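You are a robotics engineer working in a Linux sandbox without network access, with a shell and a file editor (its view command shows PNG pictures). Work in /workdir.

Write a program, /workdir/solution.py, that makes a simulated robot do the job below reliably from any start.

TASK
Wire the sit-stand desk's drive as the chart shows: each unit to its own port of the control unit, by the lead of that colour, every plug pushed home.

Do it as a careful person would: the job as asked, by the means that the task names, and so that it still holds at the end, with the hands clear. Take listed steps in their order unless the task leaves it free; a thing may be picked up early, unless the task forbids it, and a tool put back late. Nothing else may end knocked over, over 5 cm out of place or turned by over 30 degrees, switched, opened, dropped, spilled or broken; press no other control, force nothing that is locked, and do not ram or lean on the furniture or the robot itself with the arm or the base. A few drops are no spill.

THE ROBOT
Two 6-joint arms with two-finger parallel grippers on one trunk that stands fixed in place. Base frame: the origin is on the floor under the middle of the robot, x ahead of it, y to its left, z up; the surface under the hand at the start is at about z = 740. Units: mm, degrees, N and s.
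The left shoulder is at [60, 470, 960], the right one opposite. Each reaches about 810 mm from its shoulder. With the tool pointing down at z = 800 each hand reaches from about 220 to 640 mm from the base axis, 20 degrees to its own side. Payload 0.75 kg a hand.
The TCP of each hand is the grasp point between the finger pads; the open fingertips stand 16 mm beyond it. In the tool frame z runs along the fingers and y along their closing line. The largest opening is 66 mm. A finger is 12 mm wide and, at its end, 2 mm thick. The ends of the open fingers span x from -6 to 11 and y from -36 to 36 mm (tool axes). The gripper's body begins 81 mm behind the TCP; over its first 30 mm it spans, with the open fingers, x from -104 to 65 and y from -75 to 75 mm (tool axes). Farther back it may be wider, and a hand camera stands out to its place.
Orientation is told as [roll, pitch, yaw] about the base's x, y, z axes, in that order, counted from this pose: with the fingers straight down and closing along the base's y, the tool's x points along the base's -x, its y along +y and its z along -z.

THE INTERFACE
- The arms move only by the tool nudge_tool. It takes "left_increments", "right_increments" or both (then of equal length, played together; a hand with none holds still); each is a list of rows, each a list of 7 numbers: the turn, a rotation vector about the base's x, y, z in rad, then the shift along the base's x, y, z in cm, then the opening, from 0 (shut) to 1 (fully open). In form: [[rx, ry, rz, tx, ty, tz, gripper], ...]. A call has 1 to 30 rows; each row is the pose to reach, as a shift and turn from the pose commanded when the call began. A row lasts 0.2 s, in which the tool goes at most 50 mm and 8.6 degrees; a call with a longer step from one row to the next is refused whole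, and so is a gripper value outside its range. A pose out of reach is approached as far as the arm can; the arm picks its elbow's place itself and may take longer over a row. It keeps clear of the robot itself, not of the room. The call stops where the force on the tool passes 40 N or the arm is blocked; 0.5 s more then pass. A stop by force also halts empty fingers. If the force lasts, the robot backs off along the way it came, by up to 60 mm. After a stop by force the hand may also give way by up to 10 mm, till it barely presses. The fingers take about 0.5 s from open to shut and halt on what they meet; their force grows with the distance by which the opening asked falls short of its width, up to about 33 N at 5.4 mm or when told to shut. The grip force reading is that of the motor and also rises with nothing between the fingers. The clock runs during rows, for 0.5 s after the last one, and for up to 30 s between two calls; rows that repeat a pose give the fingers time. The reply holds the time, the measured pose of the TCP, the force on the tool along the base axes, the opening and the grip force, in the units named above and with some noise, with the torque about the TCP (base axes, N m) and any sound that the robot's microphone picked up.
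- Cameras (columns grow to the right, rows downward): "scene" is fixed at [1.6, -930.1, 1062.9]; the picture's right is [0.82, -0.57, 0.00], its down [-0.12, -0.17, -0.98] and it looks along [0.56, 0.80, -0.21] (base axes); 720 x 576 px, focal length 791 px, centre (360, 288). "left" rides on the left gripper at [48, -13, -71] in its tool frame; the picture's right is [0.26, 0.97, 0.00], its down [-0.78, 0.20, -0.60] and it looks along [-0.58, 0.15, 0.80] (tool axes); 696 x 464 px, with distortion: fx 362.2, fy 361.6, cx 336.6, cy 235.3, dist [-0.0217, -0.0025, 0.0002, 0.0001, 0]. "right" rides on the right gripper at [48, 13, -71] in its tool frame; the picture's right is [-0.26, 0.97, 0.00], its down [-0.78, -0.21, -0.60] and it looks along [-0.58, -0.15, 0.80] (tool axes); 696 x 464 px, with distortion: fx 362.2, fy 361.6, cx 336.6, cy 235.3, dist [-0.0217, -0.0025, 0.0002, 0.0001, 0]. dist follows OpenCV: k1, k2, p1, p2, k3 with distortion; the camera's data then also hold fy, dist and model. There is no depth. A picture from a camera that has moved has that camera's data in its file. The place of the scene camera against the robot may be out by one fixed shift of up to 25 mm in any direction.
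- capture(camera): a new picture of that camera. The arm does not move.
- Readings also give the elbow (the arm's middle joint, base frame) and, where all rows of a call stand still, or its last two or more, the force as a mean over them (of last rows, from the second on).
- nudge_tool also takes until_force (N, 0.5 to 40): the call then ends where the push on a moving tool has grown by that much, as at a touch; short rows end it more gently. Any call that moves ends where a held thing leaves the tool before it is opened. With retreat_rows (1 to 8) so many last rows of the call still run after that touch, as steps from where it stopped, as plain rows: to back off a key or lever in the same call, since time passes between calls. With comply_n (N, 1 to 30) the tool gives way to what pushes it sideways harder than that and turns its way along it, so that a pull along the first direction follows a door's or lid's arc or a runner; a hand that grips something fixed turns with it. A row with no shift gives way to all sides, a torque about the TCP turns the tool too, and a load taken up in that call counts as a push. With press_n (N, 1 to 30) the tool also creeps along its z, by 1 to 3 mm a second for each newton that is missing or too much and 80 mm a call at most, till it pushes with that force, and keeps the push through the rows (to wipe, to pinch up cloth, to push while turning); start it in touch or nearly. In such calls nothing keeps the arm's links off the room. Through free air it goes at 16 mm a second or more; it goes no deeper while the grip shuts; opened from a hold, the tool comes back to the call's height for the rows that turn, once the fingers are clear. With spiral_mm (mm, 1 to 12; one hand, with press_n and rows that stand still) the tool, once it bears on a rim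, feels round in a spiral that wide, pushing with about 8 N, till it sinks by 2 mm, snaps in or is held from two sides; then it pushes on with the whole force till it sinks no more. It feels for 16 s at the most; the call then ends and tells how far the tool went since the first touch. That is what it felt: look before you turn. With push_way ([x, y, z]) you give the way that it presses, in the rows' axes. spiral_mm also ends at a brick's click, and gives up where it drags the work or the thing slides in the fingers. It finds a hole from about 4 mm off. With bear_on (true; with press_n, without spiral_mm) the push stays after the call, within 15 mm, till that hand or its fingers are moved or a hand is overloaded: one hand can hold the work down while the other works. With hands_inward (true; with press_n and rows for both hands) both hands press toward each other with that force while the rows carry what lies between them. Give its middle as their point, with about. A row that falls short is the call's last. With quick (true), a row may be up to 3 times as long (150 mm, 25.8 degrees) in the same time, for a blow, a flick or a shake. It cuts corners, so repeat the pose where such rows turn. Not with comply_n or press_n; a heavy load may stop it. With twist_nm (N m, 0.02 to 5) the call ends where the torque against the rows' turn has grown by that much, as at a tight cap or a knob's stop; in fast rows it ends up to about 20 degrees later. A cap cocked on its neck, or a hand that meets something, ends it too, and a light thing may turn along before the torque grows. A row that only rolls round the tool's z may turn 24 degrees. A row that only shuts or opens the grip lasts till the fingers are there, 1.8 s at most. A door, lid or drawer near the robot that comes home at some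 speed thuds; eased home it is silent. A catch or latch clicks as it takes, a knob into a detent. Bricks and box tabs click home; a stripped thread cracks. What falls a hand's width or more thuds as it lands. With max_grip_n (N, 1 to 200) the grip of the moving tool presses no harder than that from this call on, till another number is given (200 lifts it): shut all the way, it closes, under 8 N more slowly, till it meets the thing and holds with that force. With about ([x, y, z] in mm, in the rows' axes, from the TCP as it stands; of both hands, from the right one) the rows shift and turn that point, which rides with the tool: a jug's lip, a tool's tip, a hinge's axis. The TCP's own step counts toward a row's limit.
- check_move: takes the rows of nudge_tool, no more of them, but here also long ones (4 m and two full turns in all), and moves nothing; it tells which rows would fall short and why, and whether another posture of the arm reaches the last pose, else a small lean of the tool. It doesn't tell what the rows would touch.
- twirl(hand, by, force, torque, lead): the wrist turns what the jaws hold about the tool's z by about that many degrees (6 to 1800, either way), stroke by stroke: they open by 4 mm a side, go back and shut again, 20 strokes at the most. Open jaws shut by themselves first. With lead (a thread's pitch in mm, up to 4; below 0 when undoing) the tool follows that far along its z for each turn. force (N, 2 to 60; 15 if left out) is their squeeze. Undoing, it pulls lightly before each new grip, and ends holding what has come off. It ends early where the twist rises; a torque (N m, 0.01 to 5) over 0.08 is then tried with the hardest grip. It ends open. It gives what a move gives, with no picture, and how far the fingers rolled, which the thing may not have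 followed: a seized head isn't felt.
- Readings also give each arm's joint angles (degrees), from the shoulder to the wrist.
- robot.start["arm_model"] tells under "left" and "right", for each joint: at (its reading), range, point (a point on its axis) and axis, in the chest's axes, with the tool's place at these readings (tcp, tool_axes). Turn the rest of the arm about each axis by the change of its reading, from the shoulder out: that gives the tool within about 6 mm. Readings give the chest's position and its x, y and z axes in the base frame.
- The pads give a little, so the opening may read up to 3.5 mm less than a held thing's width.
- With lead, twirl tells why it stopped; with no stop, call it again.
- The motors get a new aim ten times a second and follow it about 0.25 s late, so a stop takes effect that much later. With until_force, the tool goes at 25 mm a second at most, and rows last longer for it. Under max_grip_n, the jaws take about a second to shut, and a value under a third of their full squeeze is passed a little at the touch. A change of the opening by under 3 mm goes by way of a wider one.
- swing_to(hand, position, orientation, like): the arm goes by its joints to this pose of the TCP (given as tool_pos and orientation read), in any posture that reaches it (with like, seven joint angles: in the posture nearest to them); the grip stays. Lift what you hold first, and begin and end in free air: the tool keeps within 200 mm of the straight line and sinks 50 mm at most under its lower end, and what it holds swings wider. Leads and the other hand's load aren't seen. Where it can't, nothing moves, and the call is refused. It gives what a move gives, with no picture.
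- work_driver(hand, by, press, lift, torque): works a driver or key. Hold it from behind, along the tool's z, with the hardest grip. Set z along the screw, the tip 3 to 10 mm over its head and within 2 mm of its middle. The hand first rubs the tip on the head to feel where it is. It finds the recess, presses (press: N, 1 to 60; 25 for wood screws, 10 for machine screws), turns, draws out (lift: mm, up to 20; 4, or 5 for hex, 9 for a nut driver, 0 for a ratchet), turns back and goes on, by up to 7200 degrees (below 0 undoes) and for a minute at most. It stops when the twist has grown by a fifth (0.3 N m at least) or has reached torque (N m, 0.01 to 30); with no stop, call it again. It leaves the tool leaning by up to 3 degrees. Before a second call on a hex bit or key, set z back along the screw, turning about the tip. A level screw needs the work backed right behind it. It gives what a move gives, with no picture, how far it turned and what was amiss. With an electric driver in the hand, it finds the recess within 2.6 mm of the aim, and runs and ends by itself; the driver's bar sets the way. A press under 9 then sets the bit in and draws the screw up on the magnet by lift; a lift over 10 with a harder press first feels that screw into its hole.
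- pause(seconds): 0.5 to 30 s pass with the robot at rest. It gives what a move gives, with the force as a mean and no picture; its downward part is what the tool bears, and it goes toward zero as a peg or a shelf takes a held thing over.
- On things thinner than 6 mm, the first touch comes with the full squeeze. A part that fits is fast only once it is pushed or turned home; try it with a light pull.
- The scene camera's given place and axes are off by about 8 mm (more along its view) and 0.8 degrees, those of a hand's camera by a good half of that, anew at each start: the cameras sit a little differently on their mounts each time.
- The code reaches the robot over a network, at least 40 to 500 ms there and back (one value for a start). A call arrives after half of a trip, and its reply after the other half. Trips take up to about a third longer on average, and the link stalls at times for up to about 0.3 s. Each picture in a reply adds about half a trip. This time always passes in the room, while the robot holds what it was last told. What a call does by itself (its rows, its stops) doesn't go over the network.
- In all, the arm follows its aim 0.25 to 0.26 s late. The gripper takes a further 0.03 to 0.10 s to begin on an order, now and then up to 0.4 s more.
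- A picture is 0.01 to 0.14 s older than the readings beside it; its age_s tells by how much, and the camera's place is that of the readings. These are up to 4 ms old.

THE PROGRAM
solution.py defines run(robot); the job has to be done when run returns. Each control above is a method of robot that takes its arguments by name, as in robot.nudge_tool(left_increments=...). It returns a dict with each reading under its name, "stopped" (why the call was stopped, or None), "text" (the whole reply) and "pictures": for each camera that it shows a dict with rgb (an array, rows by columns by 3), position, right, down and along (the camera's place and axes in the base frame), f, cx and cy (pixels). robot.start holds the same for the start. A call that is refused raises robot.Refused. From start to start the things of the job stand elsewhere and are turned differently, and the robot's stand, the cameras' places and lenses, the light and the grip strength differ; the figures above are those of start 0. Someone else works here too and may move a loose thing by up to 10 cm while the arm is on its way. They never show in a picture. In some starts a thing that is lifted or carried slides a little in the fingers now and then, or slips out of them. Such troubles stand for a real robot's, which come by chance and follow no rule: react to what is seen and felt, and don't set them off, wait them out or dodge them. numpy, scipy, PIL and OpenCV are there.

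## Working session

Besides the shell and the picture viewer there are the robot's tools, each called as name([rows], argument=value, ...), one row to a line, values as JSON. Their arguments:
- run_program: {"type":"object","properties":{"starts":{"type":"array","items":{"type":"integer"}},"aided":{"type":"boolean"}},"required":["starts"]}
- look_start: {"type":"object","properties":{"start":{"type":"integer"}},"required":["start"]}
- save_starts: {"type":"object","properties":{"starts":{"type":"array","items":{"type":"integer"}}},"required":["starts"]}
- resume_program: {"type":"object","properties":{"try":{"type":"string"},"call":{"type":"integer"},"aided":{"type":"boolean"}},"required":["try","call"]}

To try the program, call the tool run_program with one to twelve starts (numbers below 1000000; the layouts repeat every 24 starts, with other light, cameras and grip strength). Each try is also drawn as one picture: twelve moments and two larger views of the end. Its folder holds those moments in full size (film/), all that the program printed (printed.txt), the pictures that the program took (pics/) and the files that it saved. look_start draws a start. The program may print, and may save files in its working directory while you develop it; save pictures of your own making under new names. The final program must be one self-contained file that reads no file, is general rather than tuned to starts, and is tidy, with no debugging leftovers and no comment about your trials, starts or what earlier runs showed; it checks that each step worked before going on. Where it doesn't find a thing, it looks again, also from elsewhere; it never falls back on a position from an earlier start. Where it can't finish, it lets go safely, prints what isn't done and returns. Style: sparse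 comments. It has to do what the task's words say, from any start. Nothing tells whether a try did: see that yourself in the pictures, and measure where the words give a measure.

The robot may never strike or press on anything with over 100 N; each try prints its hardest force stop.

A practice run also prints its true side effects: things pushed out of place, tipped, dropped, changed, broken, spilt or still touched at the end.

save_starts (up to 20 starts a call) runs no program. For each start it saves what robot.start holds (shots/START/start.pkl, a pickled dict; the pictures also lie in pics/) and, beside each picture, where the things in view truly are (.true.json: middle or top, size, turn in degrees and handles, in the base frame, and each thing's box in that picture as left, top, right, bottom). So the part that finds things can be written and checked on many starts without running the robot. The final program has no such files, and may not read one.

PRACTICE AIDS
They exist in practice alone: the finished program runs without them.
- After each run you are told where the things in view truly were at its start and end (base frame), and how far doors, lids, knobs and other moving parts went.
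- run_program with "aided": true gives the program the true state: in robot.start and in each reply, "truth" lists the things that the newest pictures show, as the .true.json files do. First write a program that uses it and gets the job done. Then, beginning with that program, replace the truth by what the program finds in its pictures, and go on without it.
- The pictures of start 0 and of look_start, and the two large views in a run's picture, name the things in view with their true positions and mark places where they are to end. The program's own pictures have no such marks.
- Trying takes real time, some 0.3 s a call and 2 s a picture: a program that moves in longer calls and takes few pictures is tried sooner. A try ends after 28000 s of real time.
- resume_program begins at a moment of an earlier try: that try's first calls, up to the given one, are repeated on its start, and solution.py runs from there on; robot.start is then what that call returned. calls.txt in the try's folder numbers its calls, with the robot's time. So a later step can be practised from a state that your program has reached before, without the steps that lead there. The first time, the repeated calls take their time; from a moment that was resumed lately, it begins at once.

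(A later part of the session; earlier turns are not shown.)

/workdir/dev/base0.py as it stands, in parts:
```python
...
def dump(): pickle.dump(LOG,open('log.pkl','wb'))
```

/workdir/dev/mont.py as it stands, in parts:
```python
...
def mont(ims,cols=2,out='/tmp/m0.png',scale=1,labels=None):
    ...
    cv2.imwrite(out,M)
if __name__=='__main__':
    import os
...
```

View /tmp/m0.png

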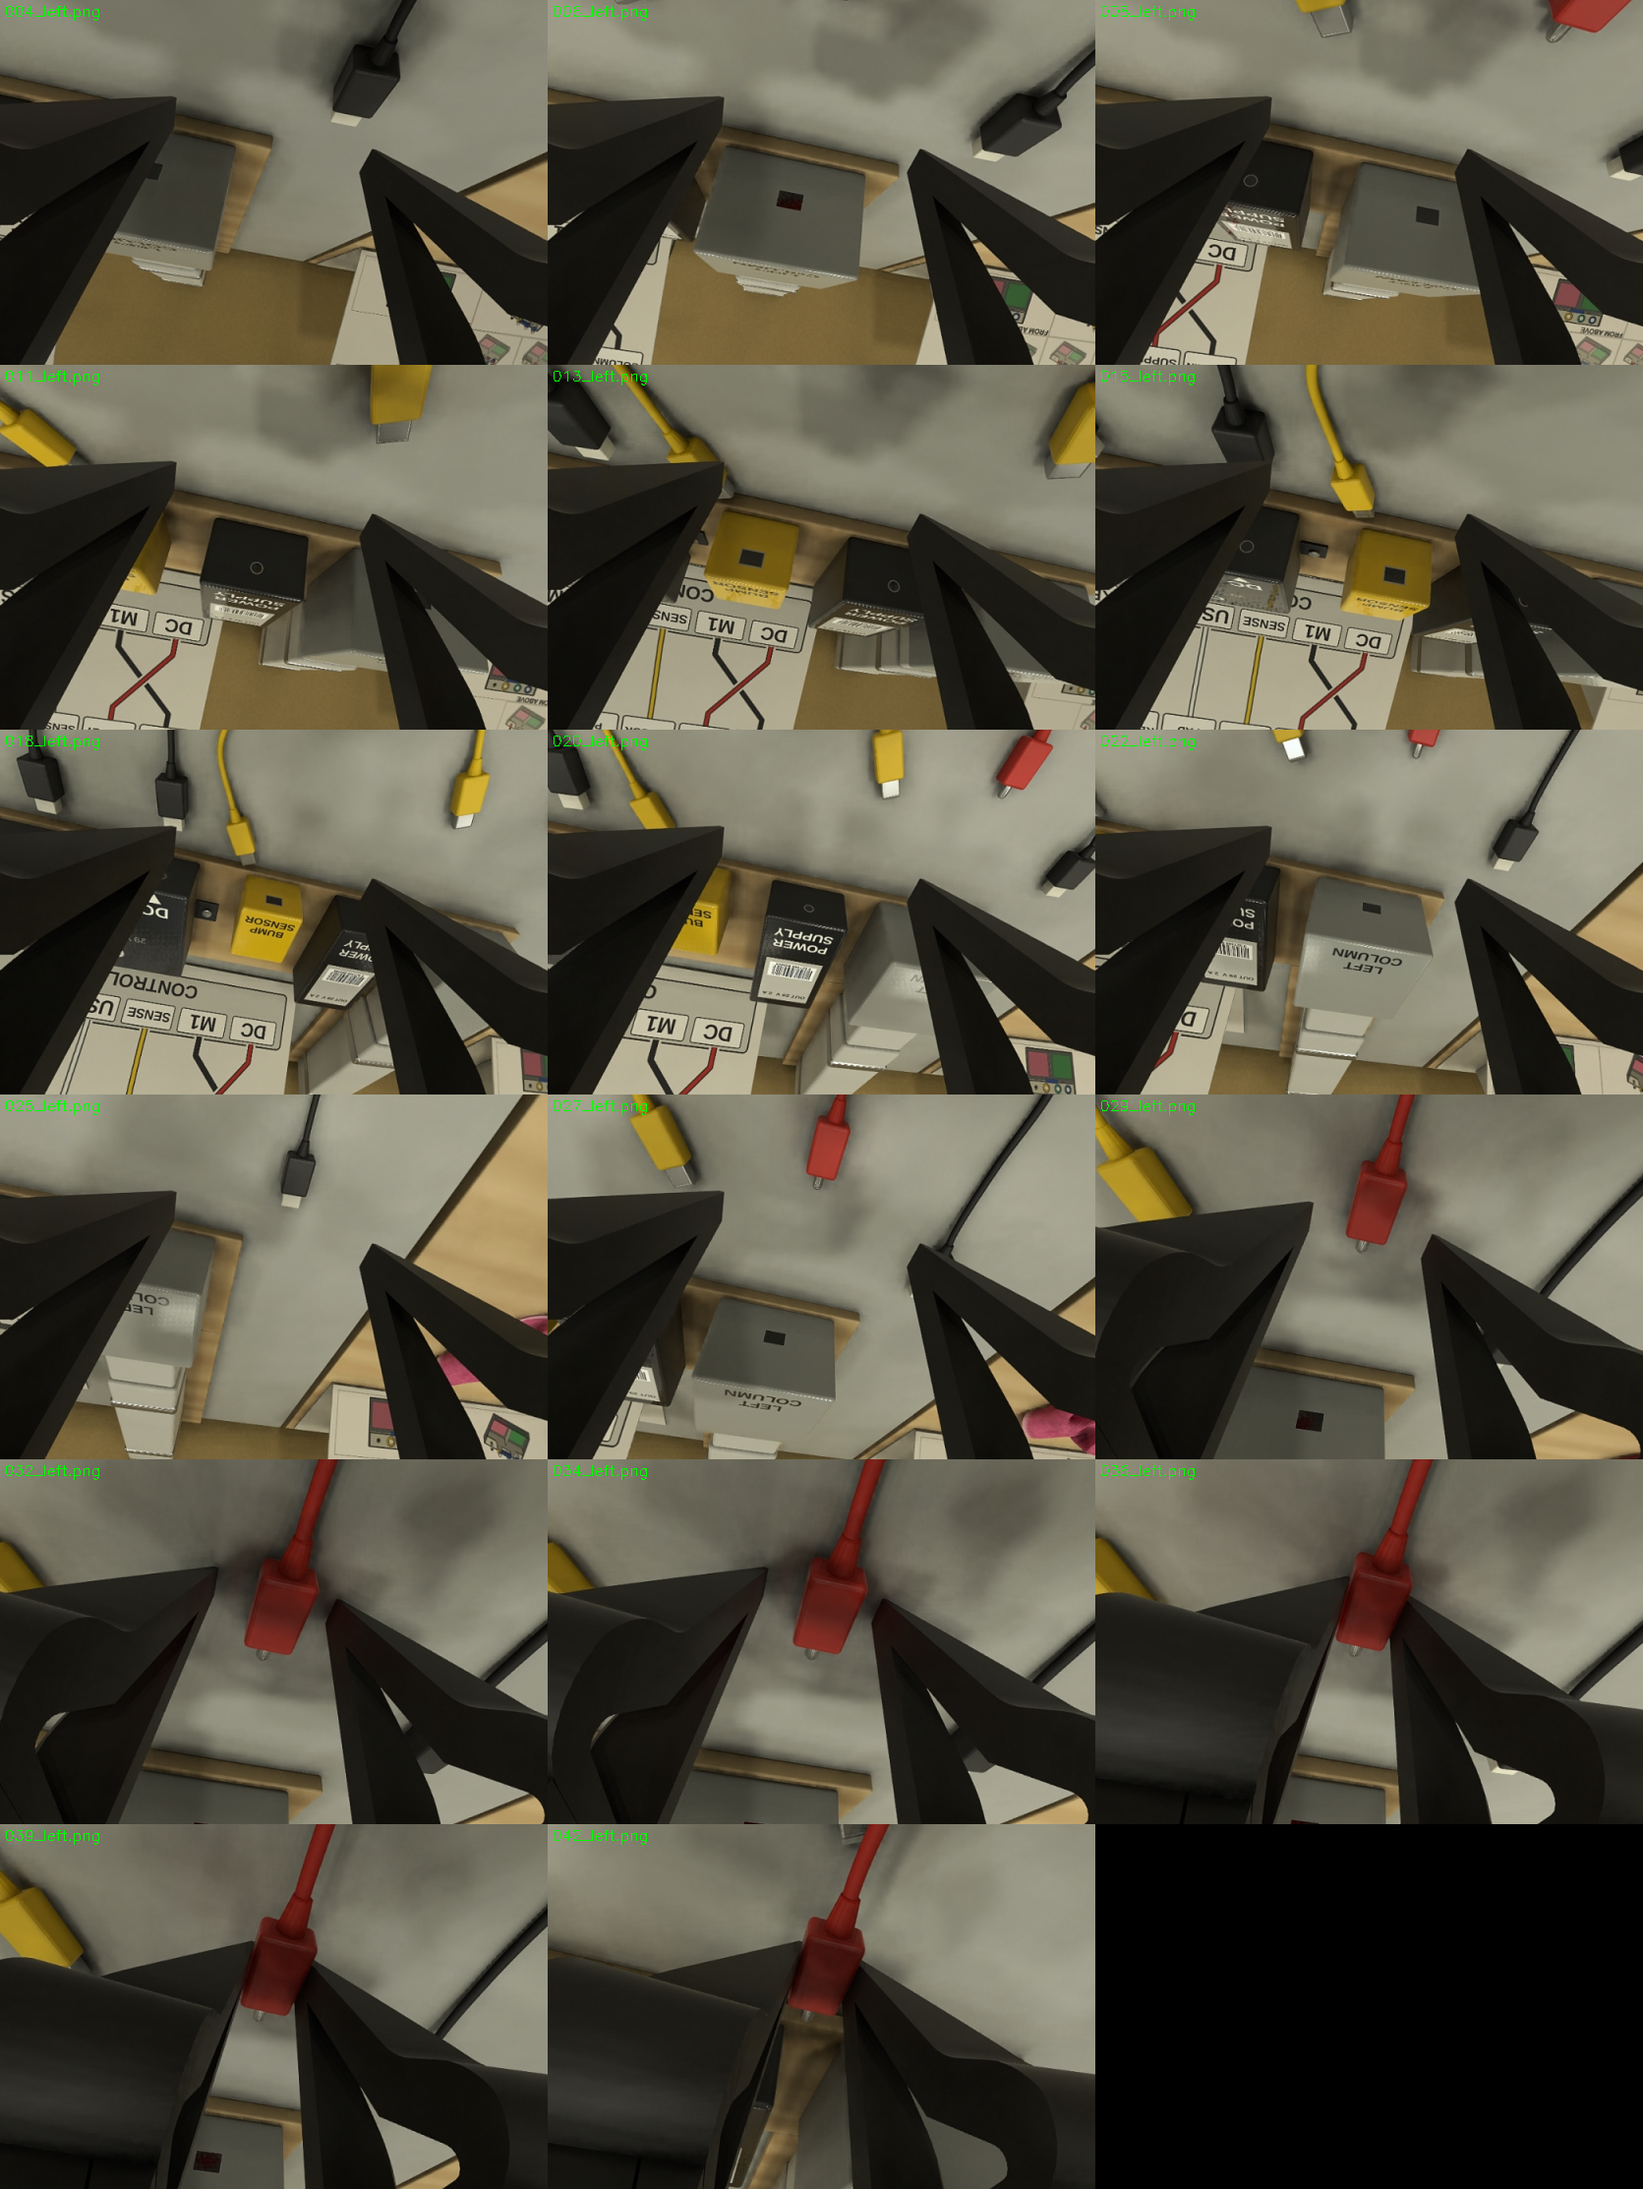

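```bash
cd /workdir; cat > dev/geo0.py <<'EOF'
import numpy as np, cv2, json, glob
class Cam:
    def __init__(s,d,img=None):
        s.p=np.array(d['position'],float)
        R=np.array([d['right'],d['down'],d['along']],float).T
        u,_,v=np.linalg.svd(R); s.R=u@v
        s.fx=d['f']; s.fy=d.get('fy',d['f']); s.cx=d['cx']; s.cy=d['cy']; s.k=np.array(d.get('dist',[0]*5),float); s.img=img
    def proj(s,P,R=None,p=None):
        R=s.R if R is None else R; p=s.p if p is None else p
        c=(np.asarray(P,float)-p)@R
        z=np.maximum(c[...,2],1e-3); x=c[...,0]/z; y=c[...,1]/z; r=np.minimum(x*x+y*y,3); k=s.k
        f=1+k[0]*r+k[1]*r*r+k[4]*r**3
        return np.stack([s.fx*(x*f+2*k[2]*x*y+k[3]*(r+2*x*x))+s.cx, s.fy*(y*f+k[2]*(r+2*y*y)+2*k[3]*x*y)+s.cy],-1)
def load(f):
    return Cam(json.load(open(f.replace('.png','.json'))),cv2.imread(f))
def rect(c,o,a,b,w,h):
    i,j=np.meshgrid(np.arange(w),np.arange(h))
    P=np.array(o)+i[...,None]*np.array(a)+j[...,None]*np.array(b)
    uv=c.proj(P).astype(np.float32)
    return cv2.remap(c.img,uv[...,0],uv[...,1],cv2.INTER_CUBIC)
EOF
python3 - <<'EOF'
import sys; sys.path.insert(0,'dev')
from geo0 import *; from mont import mont
fs=['runs/004_start0/pics/%s.png'%n for n in ['018_left','020_left','022_left']]+sorted(glob.glob('runs/004_start0/pics/*right.png'))[-6::2]
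ims=[]
for f in fs:
    c=load(f); im=rect(c,[700,400,748],[0,-0.625,0],[-0.625,0,0],1700,400)
    for y in range(400,-660,-50): 
        u=int((400-y)/.625); cv2.line(im,(u,0),(u,400),(0,255,0),1); cv2.putText(im,str(y),(u+2,12),0,.4,(0,255,255),1)
    for x in range(700,450,-50):
        v=int((700-x)/.625); cv2.line(im,(0,v),(1700,v),(0,255,0),1); cv2.putText(im,str(x),(2,v-2),0,.4,(0,255,255),1)
    ims.append(im[80:])
mont(ims,1)
EOF
```

```text
(no output)
```

View /tmp/m0.png

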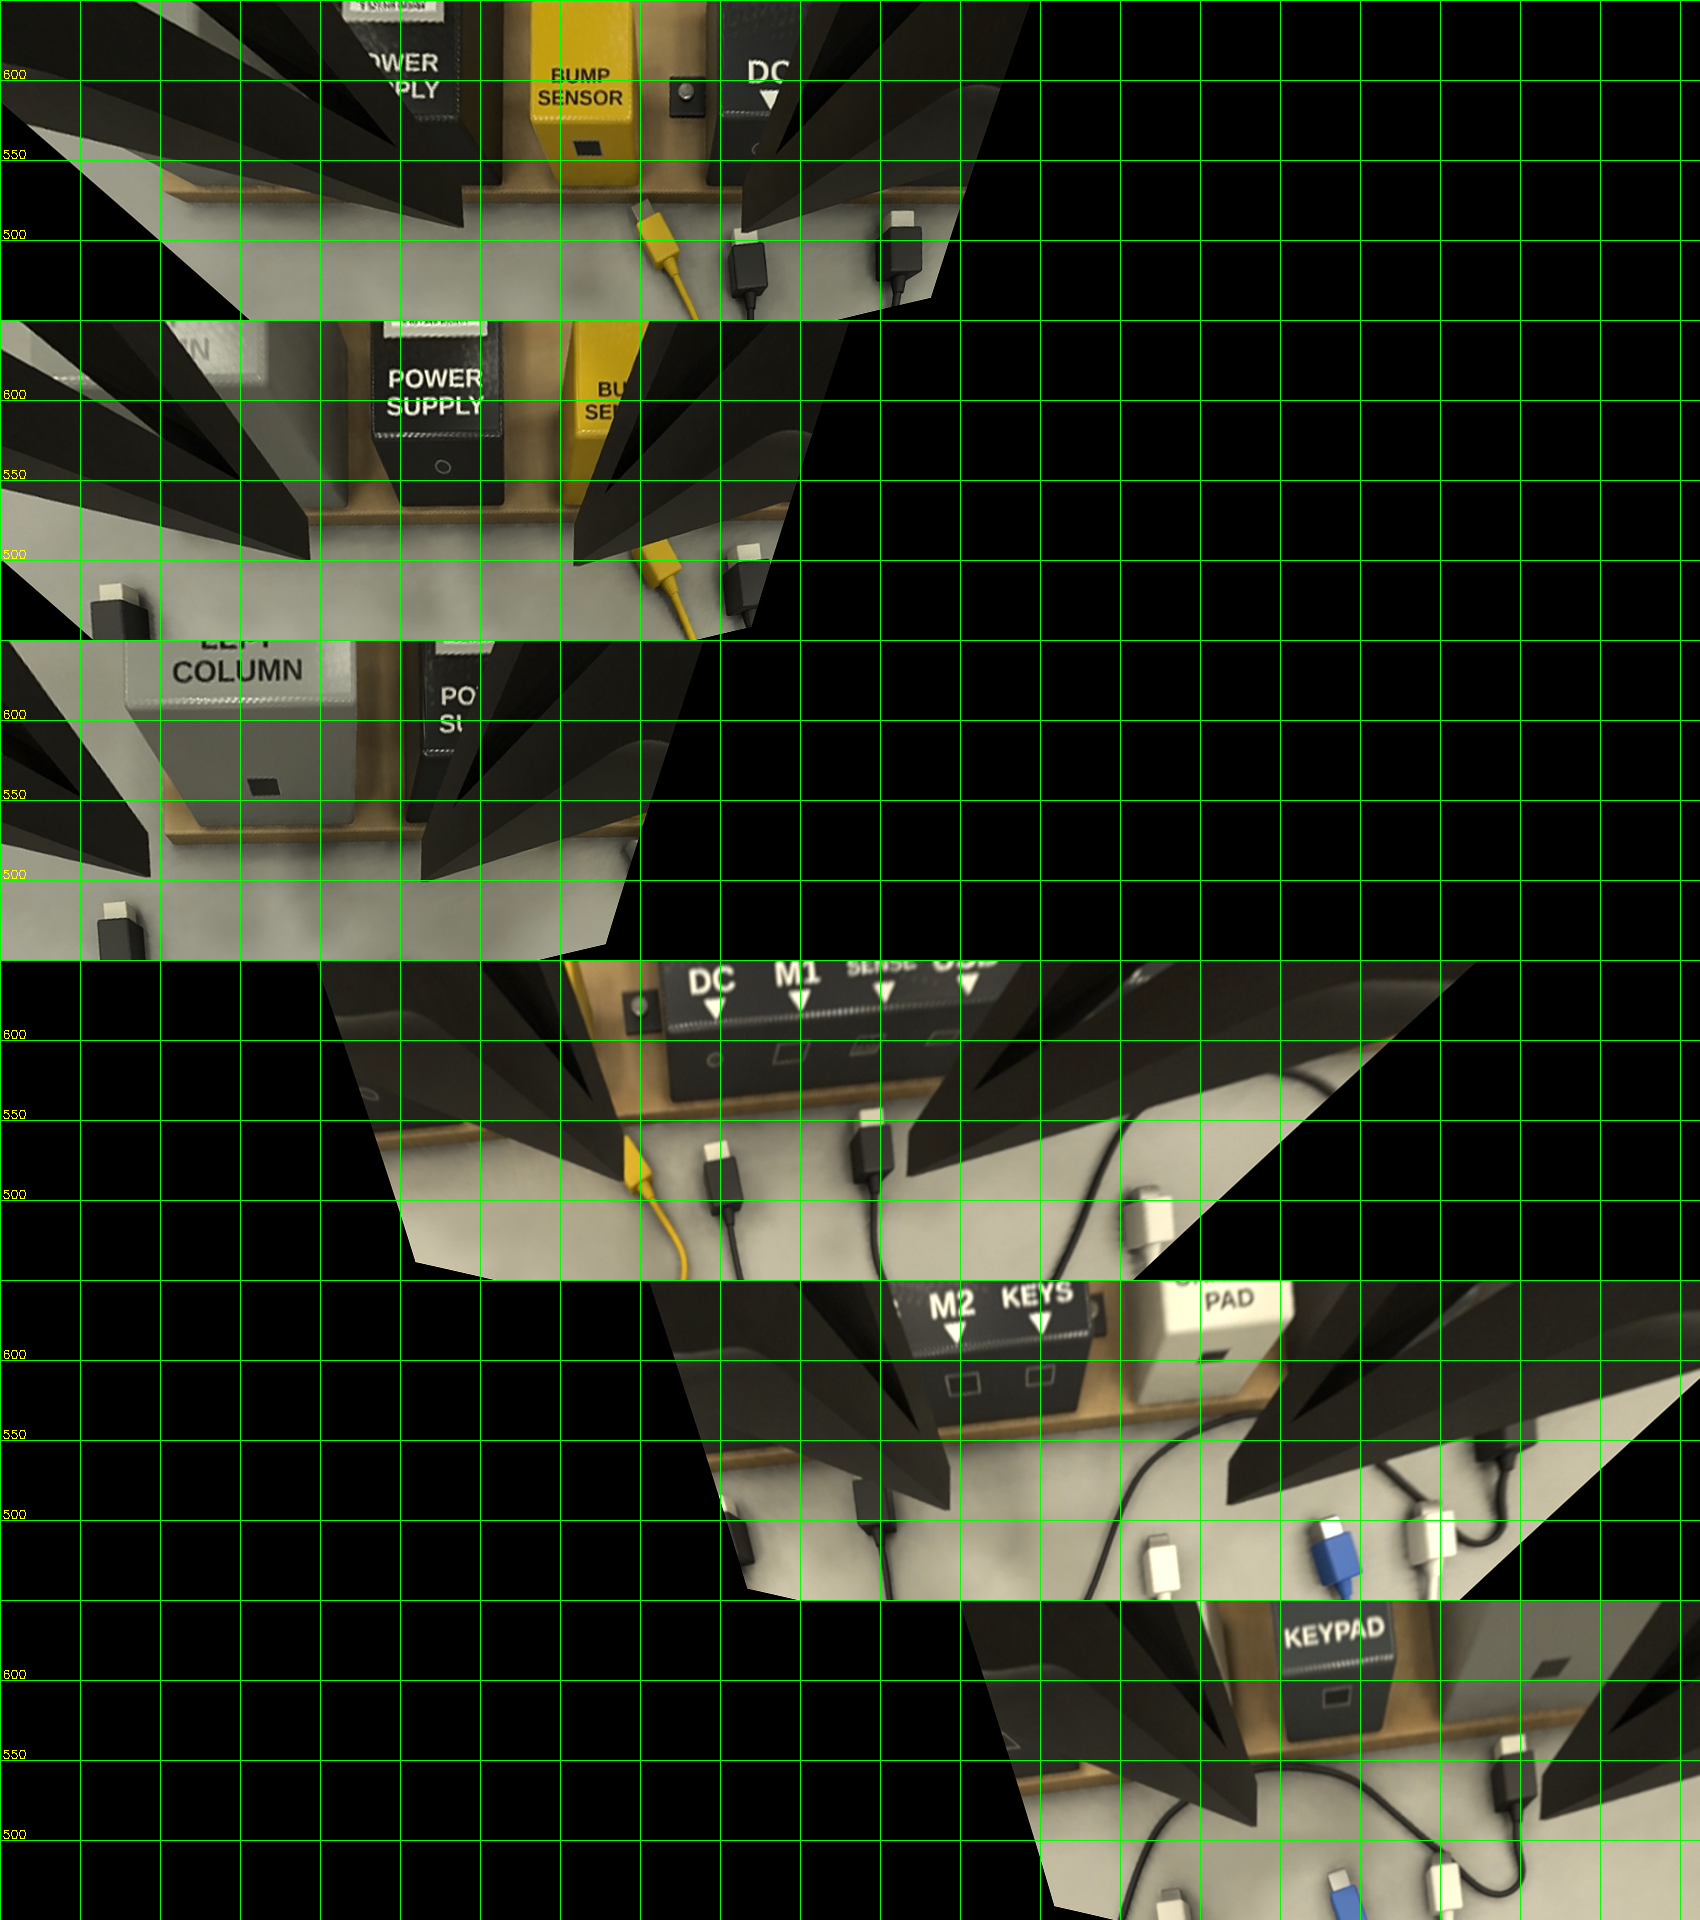

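```bash
cd /workdir; python3 - <<'EOF'
import sys; sys.path.insert(0,'dev')
from geo0 import *; from mont import mont
fs=['runs/004_start0/pics/%s.png'%n for n in ['006_left','011_left','013_left','015_left']]+['runs/003_start0/pics/013_left.png']
ims=[]
s=0.28
for f in fs:
    c=load(f); im=rect(c,[536,310,820],[0,-s,0],[0,0,-s],1700,320)
    for y in range(310,-200,-10): 
        u=int((310-y)/s); cv2.line(im,(u,0),(u,400 if y%50==0 else 20),(0,255,0),1)
        if y%50==0: cv2.putText(im,str(y),(u+2,32),0,.4,(0,255,255),1)
    for x in range(820,730,-10):
        v=int((820-x)/s); cv2.line(im,(0,v),(1700 if x%20==0 else 30,v),(0,255,0),1); cv2.putText(im,str(x),(2,v-2),0,.4,(0,255,255),1)
    ims.append(im)
mont(ims,1)
fs=sorted(glob.glob('runs/004_start0/pics/*right.png'))[1:9]
mont(fs,2,'/tmp/m1.png',labels=fs)
EOF
```

```text
(no output)
```

View /tmp/m0.png

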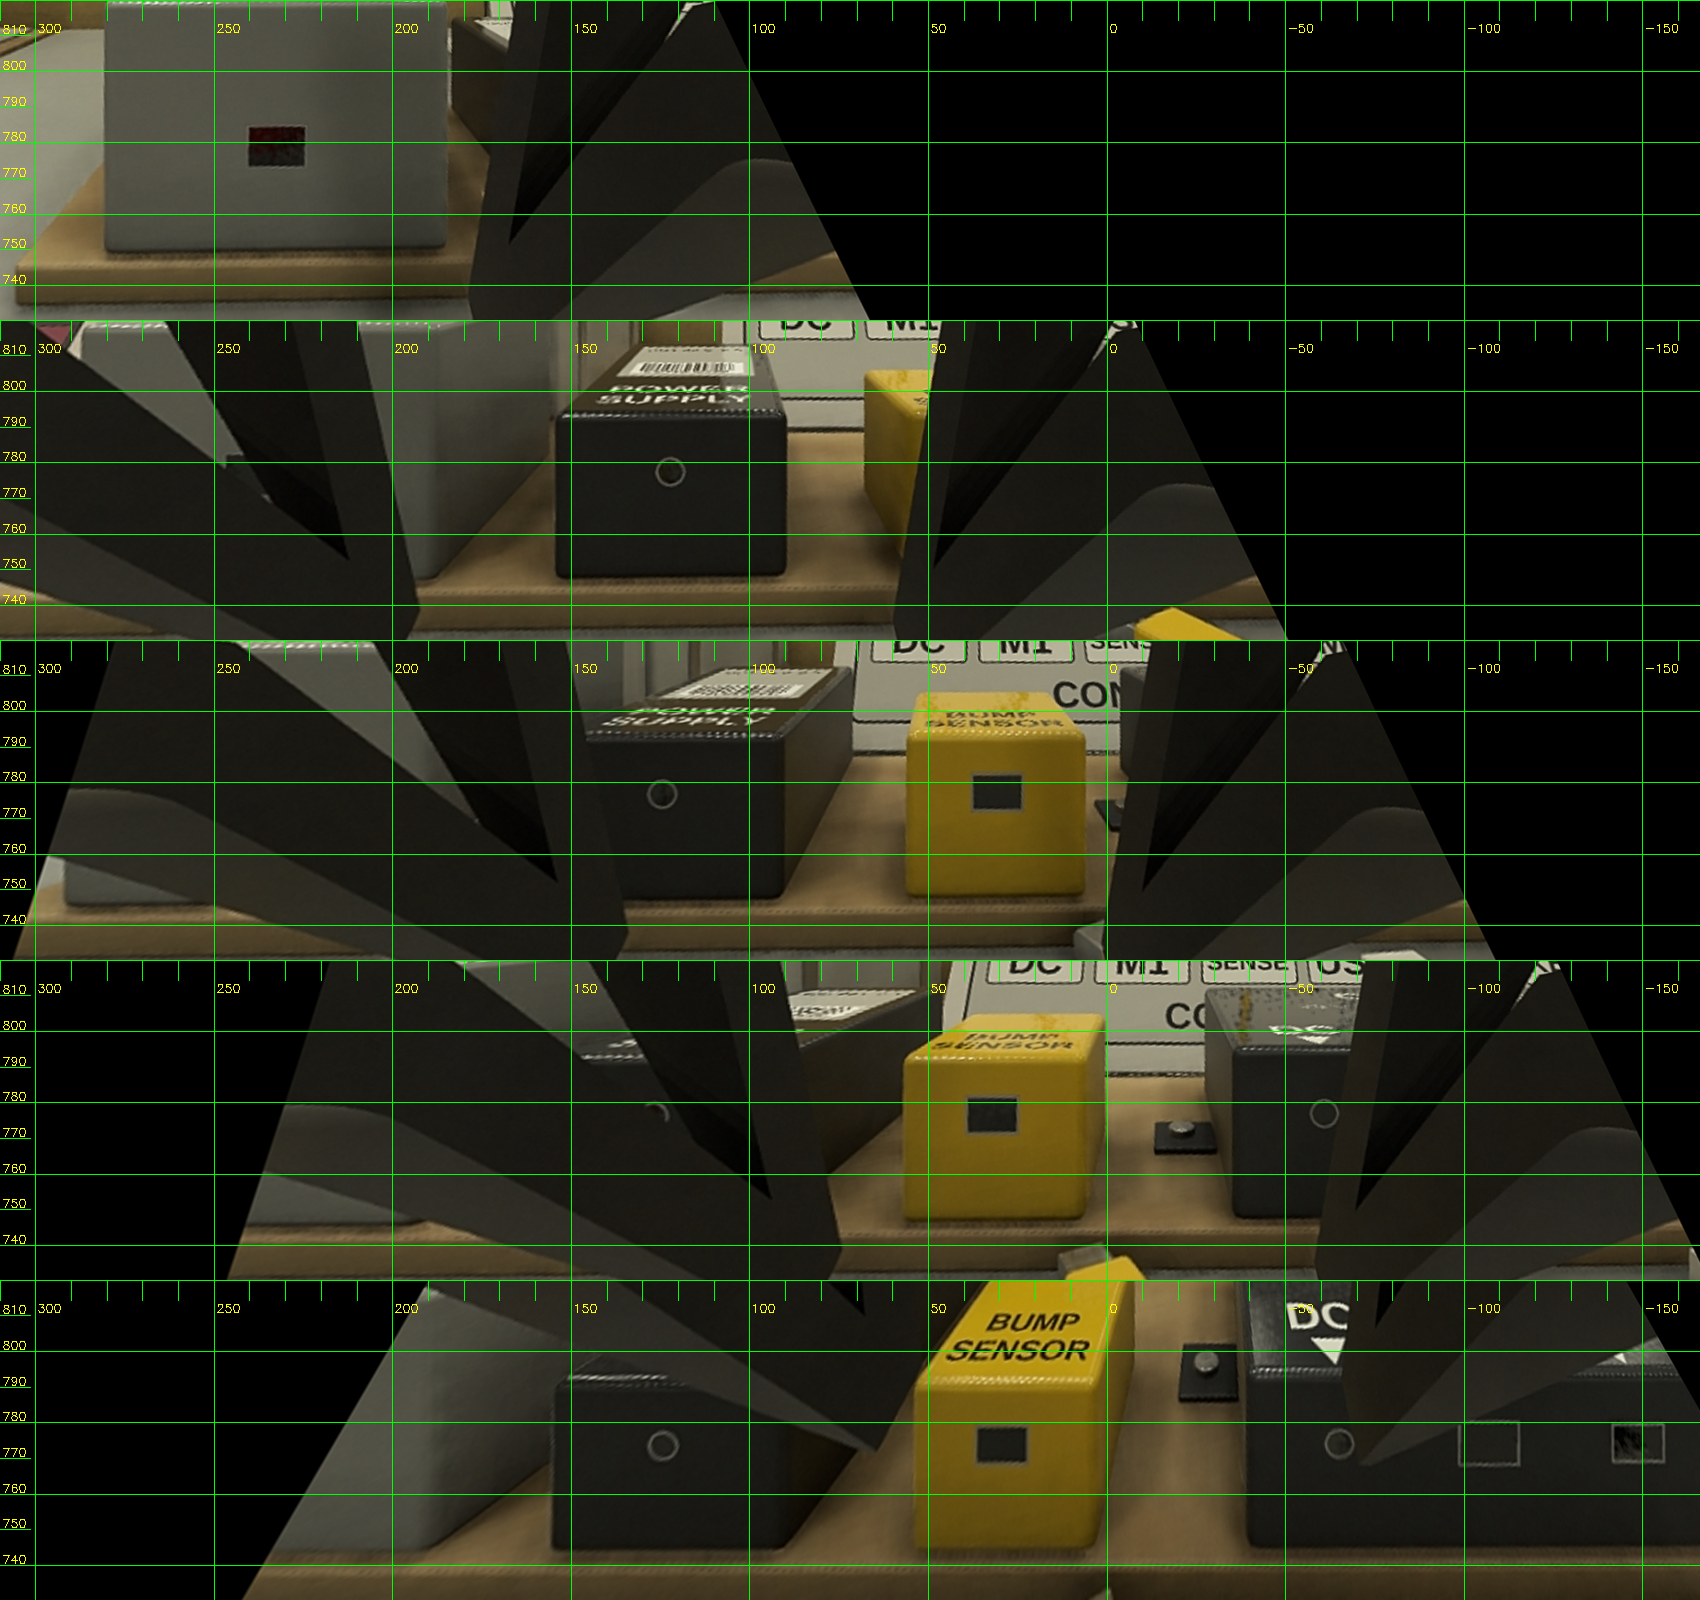

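View /tmp/m1.png

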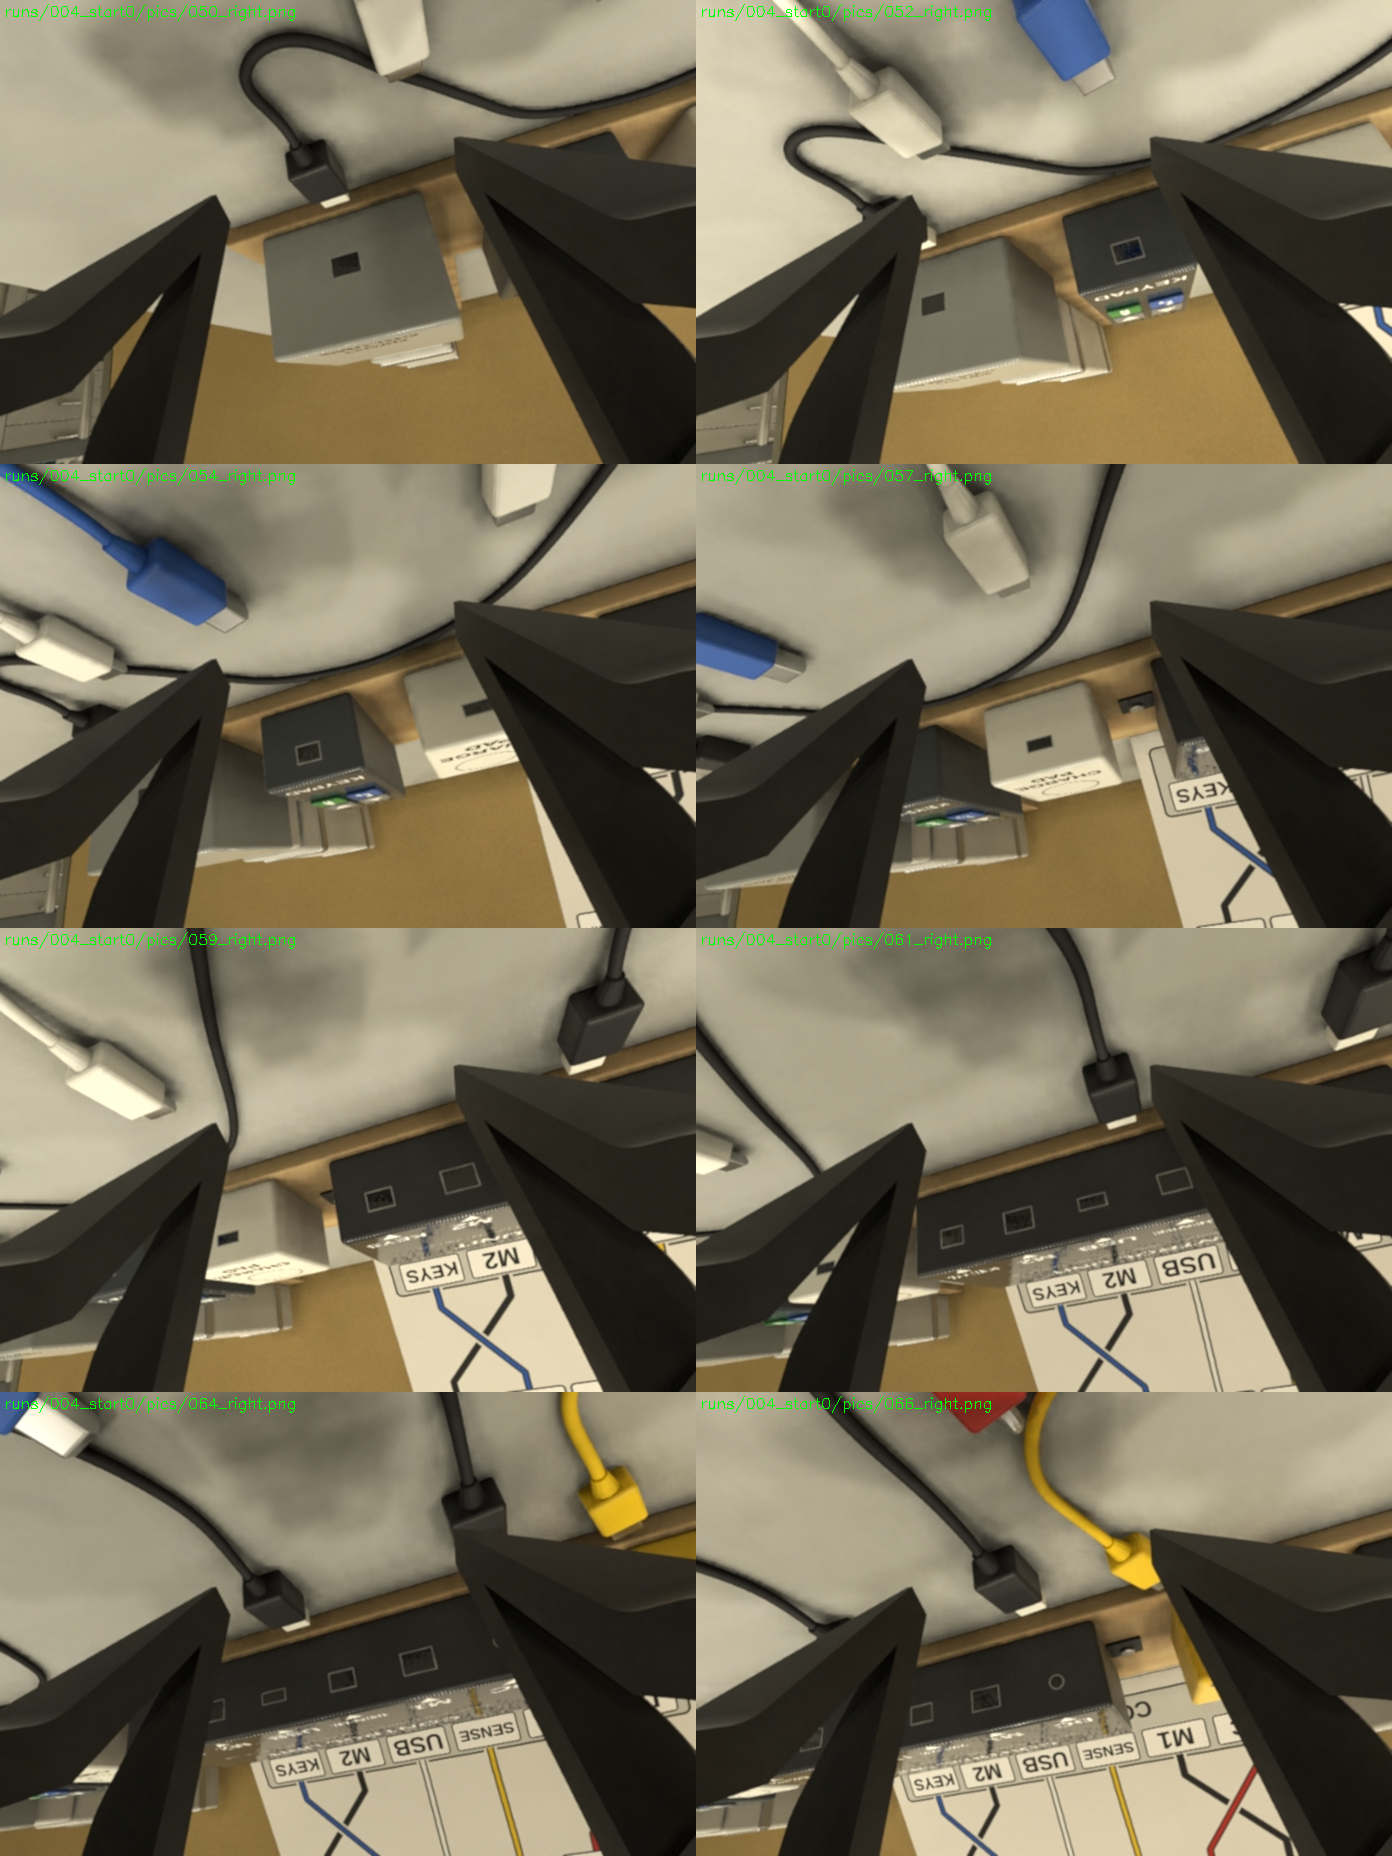

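```bash
cd /workdir; cat > dev/ba0.py <<'EOF'
import sys; sys.path.insert(0,'dev')
from geo0 import *; from mont import mont
from scipy.spatial.transform import Rotation as Rot
from scipy.ndimage import map_coordinates, gaussian_filter
import pickle
P0=dict(bx0=-8,bx1=110,by=468,bz=10,r=2.0,br=1.0,sz=40.,pitch=42.,
 cw=130,ch=58,cd=90, yy=198,yw=25,yh=56,yd=50, py=290,pw=32,ph=56,pd=100, ly=400,lw=48,lh=80,ld=90,
 wy=-202,ww=30,wh=56,wd=60, ky=-292,kw=28,kh=56,kd=90, ry=-400,
 mw=8.2,mh=6.,jw=7.,jh=5.,uw=6.9,uh=3.2,dr=3.8, sw=7.,sh=5.)
def boxes(p):
    b=[(p['bx0'],p['bx1'],-p['by'],p['by'],-5,p['bz'],p['br']),(0,p['cd'],-p['cw'],p['cw'],p['bz'],p['ch'],p['r'])]
    for k,y in zip('yplwkl',['yy','py','ly','wy','ky','ry']):
        b.append((0,p[k+'d'],p[y]-p[k+'w'],p[y]+p[k+'w'],p['bz'],p[k+'h'],p['r']))
    return np.array(b,float)
def socks(p):
    q=p['pitch']
    return [(2.5*q,'d',1),(1.5*q,'m',1),(.5*q,'s',1),(-.5*q,'u',1),(-1.5*q,'m',1),(-2.5*q,'j',1),(p['yy'],'s',0),(p['py'],'d',1),(p['ly'],'m',0),(p['wy'],'u',0),(p['ky'],'j',1),(p['ry'],'m',0)]
B0=boxes(P0)
def edges(p,eye):
    Ps=[];Ts=[];K=[];W=[]
    for bi,b in enumerate(boxes(p)):
        lo=b[[0,2,4]];hi=b[[1,3,5]];r=b[6];l0=B0[bi][[0,2,4]];h0=B0[bi][[1,3,5]]
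        for ax in range(3):
            a1,a2=[a for a in range(3) if a!=ax]
            n=max(2,int((h0[ax]-l0[ax])/4)); t=np.linspace(lo[ax]+4,hi[ax]-4,n)
            for s1 in (-1,1):
                for s2 in (-1,1):
                    if bi==0 and (ax==2 or (ax==1 and s1==1)) : continue
                    A=np.zeros((n,3));A[:,ax]=t
                    A[:,a1]=hi[a1]-r if s1>0 else lo[a1]+r; A[:,a2]=hi[a2]-r if s2>0 else lo[a2]+r
                    if bi==0 and s2<0: A[:,2]=r
                    v=eye-A; v1=v[:,a1]*s1; v2=v[:,a2]*s2
                    nn=np.hypot(v1,v2); n1=np.abs(v2)/nn; n2=np.abs(v1)/nn
                    both=(v1>0)&(v2>0); n1[both]=n2[both]=.707
                    A[:,a1]+=r*s1*n1; A[:,a2]+=r*s2*n2
                    Ps.append(A);Ts.append(np.tile(np.eye(3)[ax],(n,1)));K.append(np.zeros(n));W.append(np.where(both,0.3,np.where((v1<0)&(v2<0),0,1.)))
    for y,k,dark in socks(p):
        if k=='d':
            a=np.arange(12)*np.pi/6; A=np.c_[0*a,y+p['dr']*np.cos(a),p['sz']+p['dr']*np.sin(a)];T=np.c_[0*a,-np.sin(a),np.cos(a)]
        else:
            w,h=p[k+'w']-(0 if dark else p.get('rim',.3)),p[k+'h']-(0 if dark else p.get('rim',.3)); A=[];T=[]
            for s in (-1,1):
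                for t in np.linspace(-.75,.75,5): A.append([0,y+t*w,p['sz']+s*h]);T.append([0,1,0])
                for t in np.linspace(-.55,.55,3): A.append([0,y+s*w,p['sz']+t*h]);T.append([0,0,1])
        Ps.append(np.array(A,float));Ts.append(np.array(T,float));K.append(np.full(len(A),dark));W.append(np.full(len(A),2.))
    return np.vstack(Ps),np.vstack(Ts),np.concatenate(K),np.concatenate(W)
def hidden(P,eye,B):
    d=eye-P; d[np.abs(d)<1e-9]=1e-9; h=np.zeros(len(P),bool)
    for b in B:
        m=b[6]*.5+.1; t0=(b[[0,2,4]]+m-P)/d; t1=(b[[1,3,5]]-m-P)/d
        a=np.minimum(t0,t1).max(1); c=np.maximum(t0,t1).min(1); h|=(a<c)&(c>0)&(a<1)
    return h
def match(c,p,rng):
    P,T,K,W=edges(p,c.p); uv=c.proj(P); t=c.proj(P+T*.5)-uv; t/=np.linalg.norm(t,axis=1)[:,None]+1e-9; n=np.c_[-t[:,1],t[:,0]]
    ok=(W>0)&((P-c.p)@c.R[:,2]>30)&(uv[:,0]>4)&(uv[:,0]<691)&(uv[:,1]>4)&(uv[:,1]<459)&(np.linalg.norm(P-c.p,axis=1)<380)
    ok[ok]&=~c.mask[uv[ok,1].astype(int),uv[ok,0].astype(int)]; ok[ok]&=~hidden(P[ok],c.p,boxes(p))
    I=np.nonzero(ok)[0]; s=np.arange(-rng-2,rng+2.1,.5)
    q=uv[I,None,None]+s[None,:,None,None]*n[I,None,None]+np.array([-1.5,0,1.5])[None,None,:,None]*t[I,None,None]
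    v=cv2.remap(c.f,q[...,0].reshape(len(I),-1).astype(np.float32),q[...,1].reshape(len(I),-1).astype(np.float32),cv2.INTER_LINEAR).reshape(len(I),len(s),3,3).mean(2)
    g=np.linalg.norm(v[:,6:-2]-v[:,2:-6],axis=2); rd=(v[:,4:-4]-np.maximum(v[:,8:],v[:,:-8])*.5-(v[:,8:]+v[:,:-8])*.25).mean(2)*3
    e=np.where(K[I,None]>0,rd,g); s=s[4:-4]
    j=np.argmax(np.minimum(e,e.max(1,keepdims=True))*np.exp(-.5*(s/(rng*.8))**2),1)
    for _ in range(3):
        j=np.clip(j,1,len(s)-2); a=np.arange(len(I)); j=j+np.argmax([e[a,j-1],e[a,j],e[a,j+1]],0)-1
    good=(j>0)&(j<len(s)-1); j=np.clip(j,1,len(s)-2)
    e0,e1,e2=e[a,j-1],e[a,j],e[a,j+1]; off=s[j]+.5*np.clip(.5*(e0-e2)/np.minimum(e0-2*e1+e2,-1e-6),-1,1)
    good&=e1>.25; I=I[good]
    return I,uv[I]+off[good,None]*n[I],n[I],W[I]*np.minimum(1,e1[good]/.8),P[I]
def jac(c,P,n):
    uv=c.proj(P); J=[]
    for k in range(3): J.append(((c.proj(P,p=c.p+np.eye(3)[k]*.01)-uv)*n).sum(1)/.01)
    for k in range(3): J.append(((c.proj(P,R=Rot.from_rotvec(np.eye(3)[k]*1e-4).as_matrix()@c.R)-uv)*n).sum(1)/1e-4)
    return uv,np.array(J).T
def upd(c,x): c.p=c.p+x[:3]; c.R=Rot.from_rotvec(x[3:]).as_matrix()@c.R
def fit(c,p,rngs=(14,12,10,8,6,5,4,3,3,2)):
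    for rng in rngs:
        I,m,n,w,P=match(c,p,rng)
        for it in range(3):
            uv,J=jac(c,P,n); r=((m-uv)*n).sum(1); ww=w/(1+(r/(rng*.25))**2)
            H=J.T@(J*ww[:,None])+np.diag([.3]*3+[3e4]*3)*rng/4; upd(c,np.linalg.solve(H,J.T@(ww*r)))
    return np.mean(np.abs(r)<1),len(r)
def draw(c,p):
    im=c.img.copy(); P,T,K,W=edges(p,c.p); ok=(W>0)&~hidden(P,c.p,boxes(p))&((P-c.p)@c.R[:,2]>30)
    for (u,v),w in zip(c.proj(P[ok]),W[ok]):
        if 0<=u<695 and 0<=v<463 and not c.mask[int(v),int(u)]: im[int(round(v)),int(round(u))]=(0,255,0) if w>.5 else (255,0,255); im[int(round(v)),min(695,int(round(u))+1)]=im[int(round(v)),int(round(u))]
    return im
def prep(c): c.f=cv2.GaussianBlur(np.sqrt(c.img.astype(np.float32)),(0,0),.7)
if __name__=='__main__':
    cams=[]
    for side in ('left','right'):
        fs=sorted(glob.glob(f'runs/004_start0/pics/*{side}.png'))[1:]; f3=sorted(glob.glob(f'runs/003_start0/pics/*{side}.png'))[1:6]
        fs=(fs[:12] if side=='left' else fs)+f3
        cs=[load(f) for f in fs]
        m=np.max([c.img.max(2) for c in cs],0)<(95 if side=='left' else 110)
        m=cv2.dilate(cv2.morphologyEx(m.astype(np.uint8),cv2.MORPH_OPEN,np.ones((5,5))),np.ones((11,11)))>0
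        for c,f in zip(cs,fs):
            c.mask=m; c.name=f; prep(c); c.side=side; c.p0=c.p.copy(); c.R0=c.R.copy()
            if side=='left': c.p=c.p-[536,-167,738]
            else:
                Q=Rot.from_euler('z',-4.5,degrees=True).as_matrix(); c.p=Q@(c.p-[562,-180,738]); c.R=Q@c.R
        cams+=cs
    pickle.dump(cams,open('/tmp/cams.pkl','wb'))
    mont([draw(c,P0) for c in cams[17:][::2]],2)
EOF
python3 dev/ba0.py
```

```text
(no output)
```

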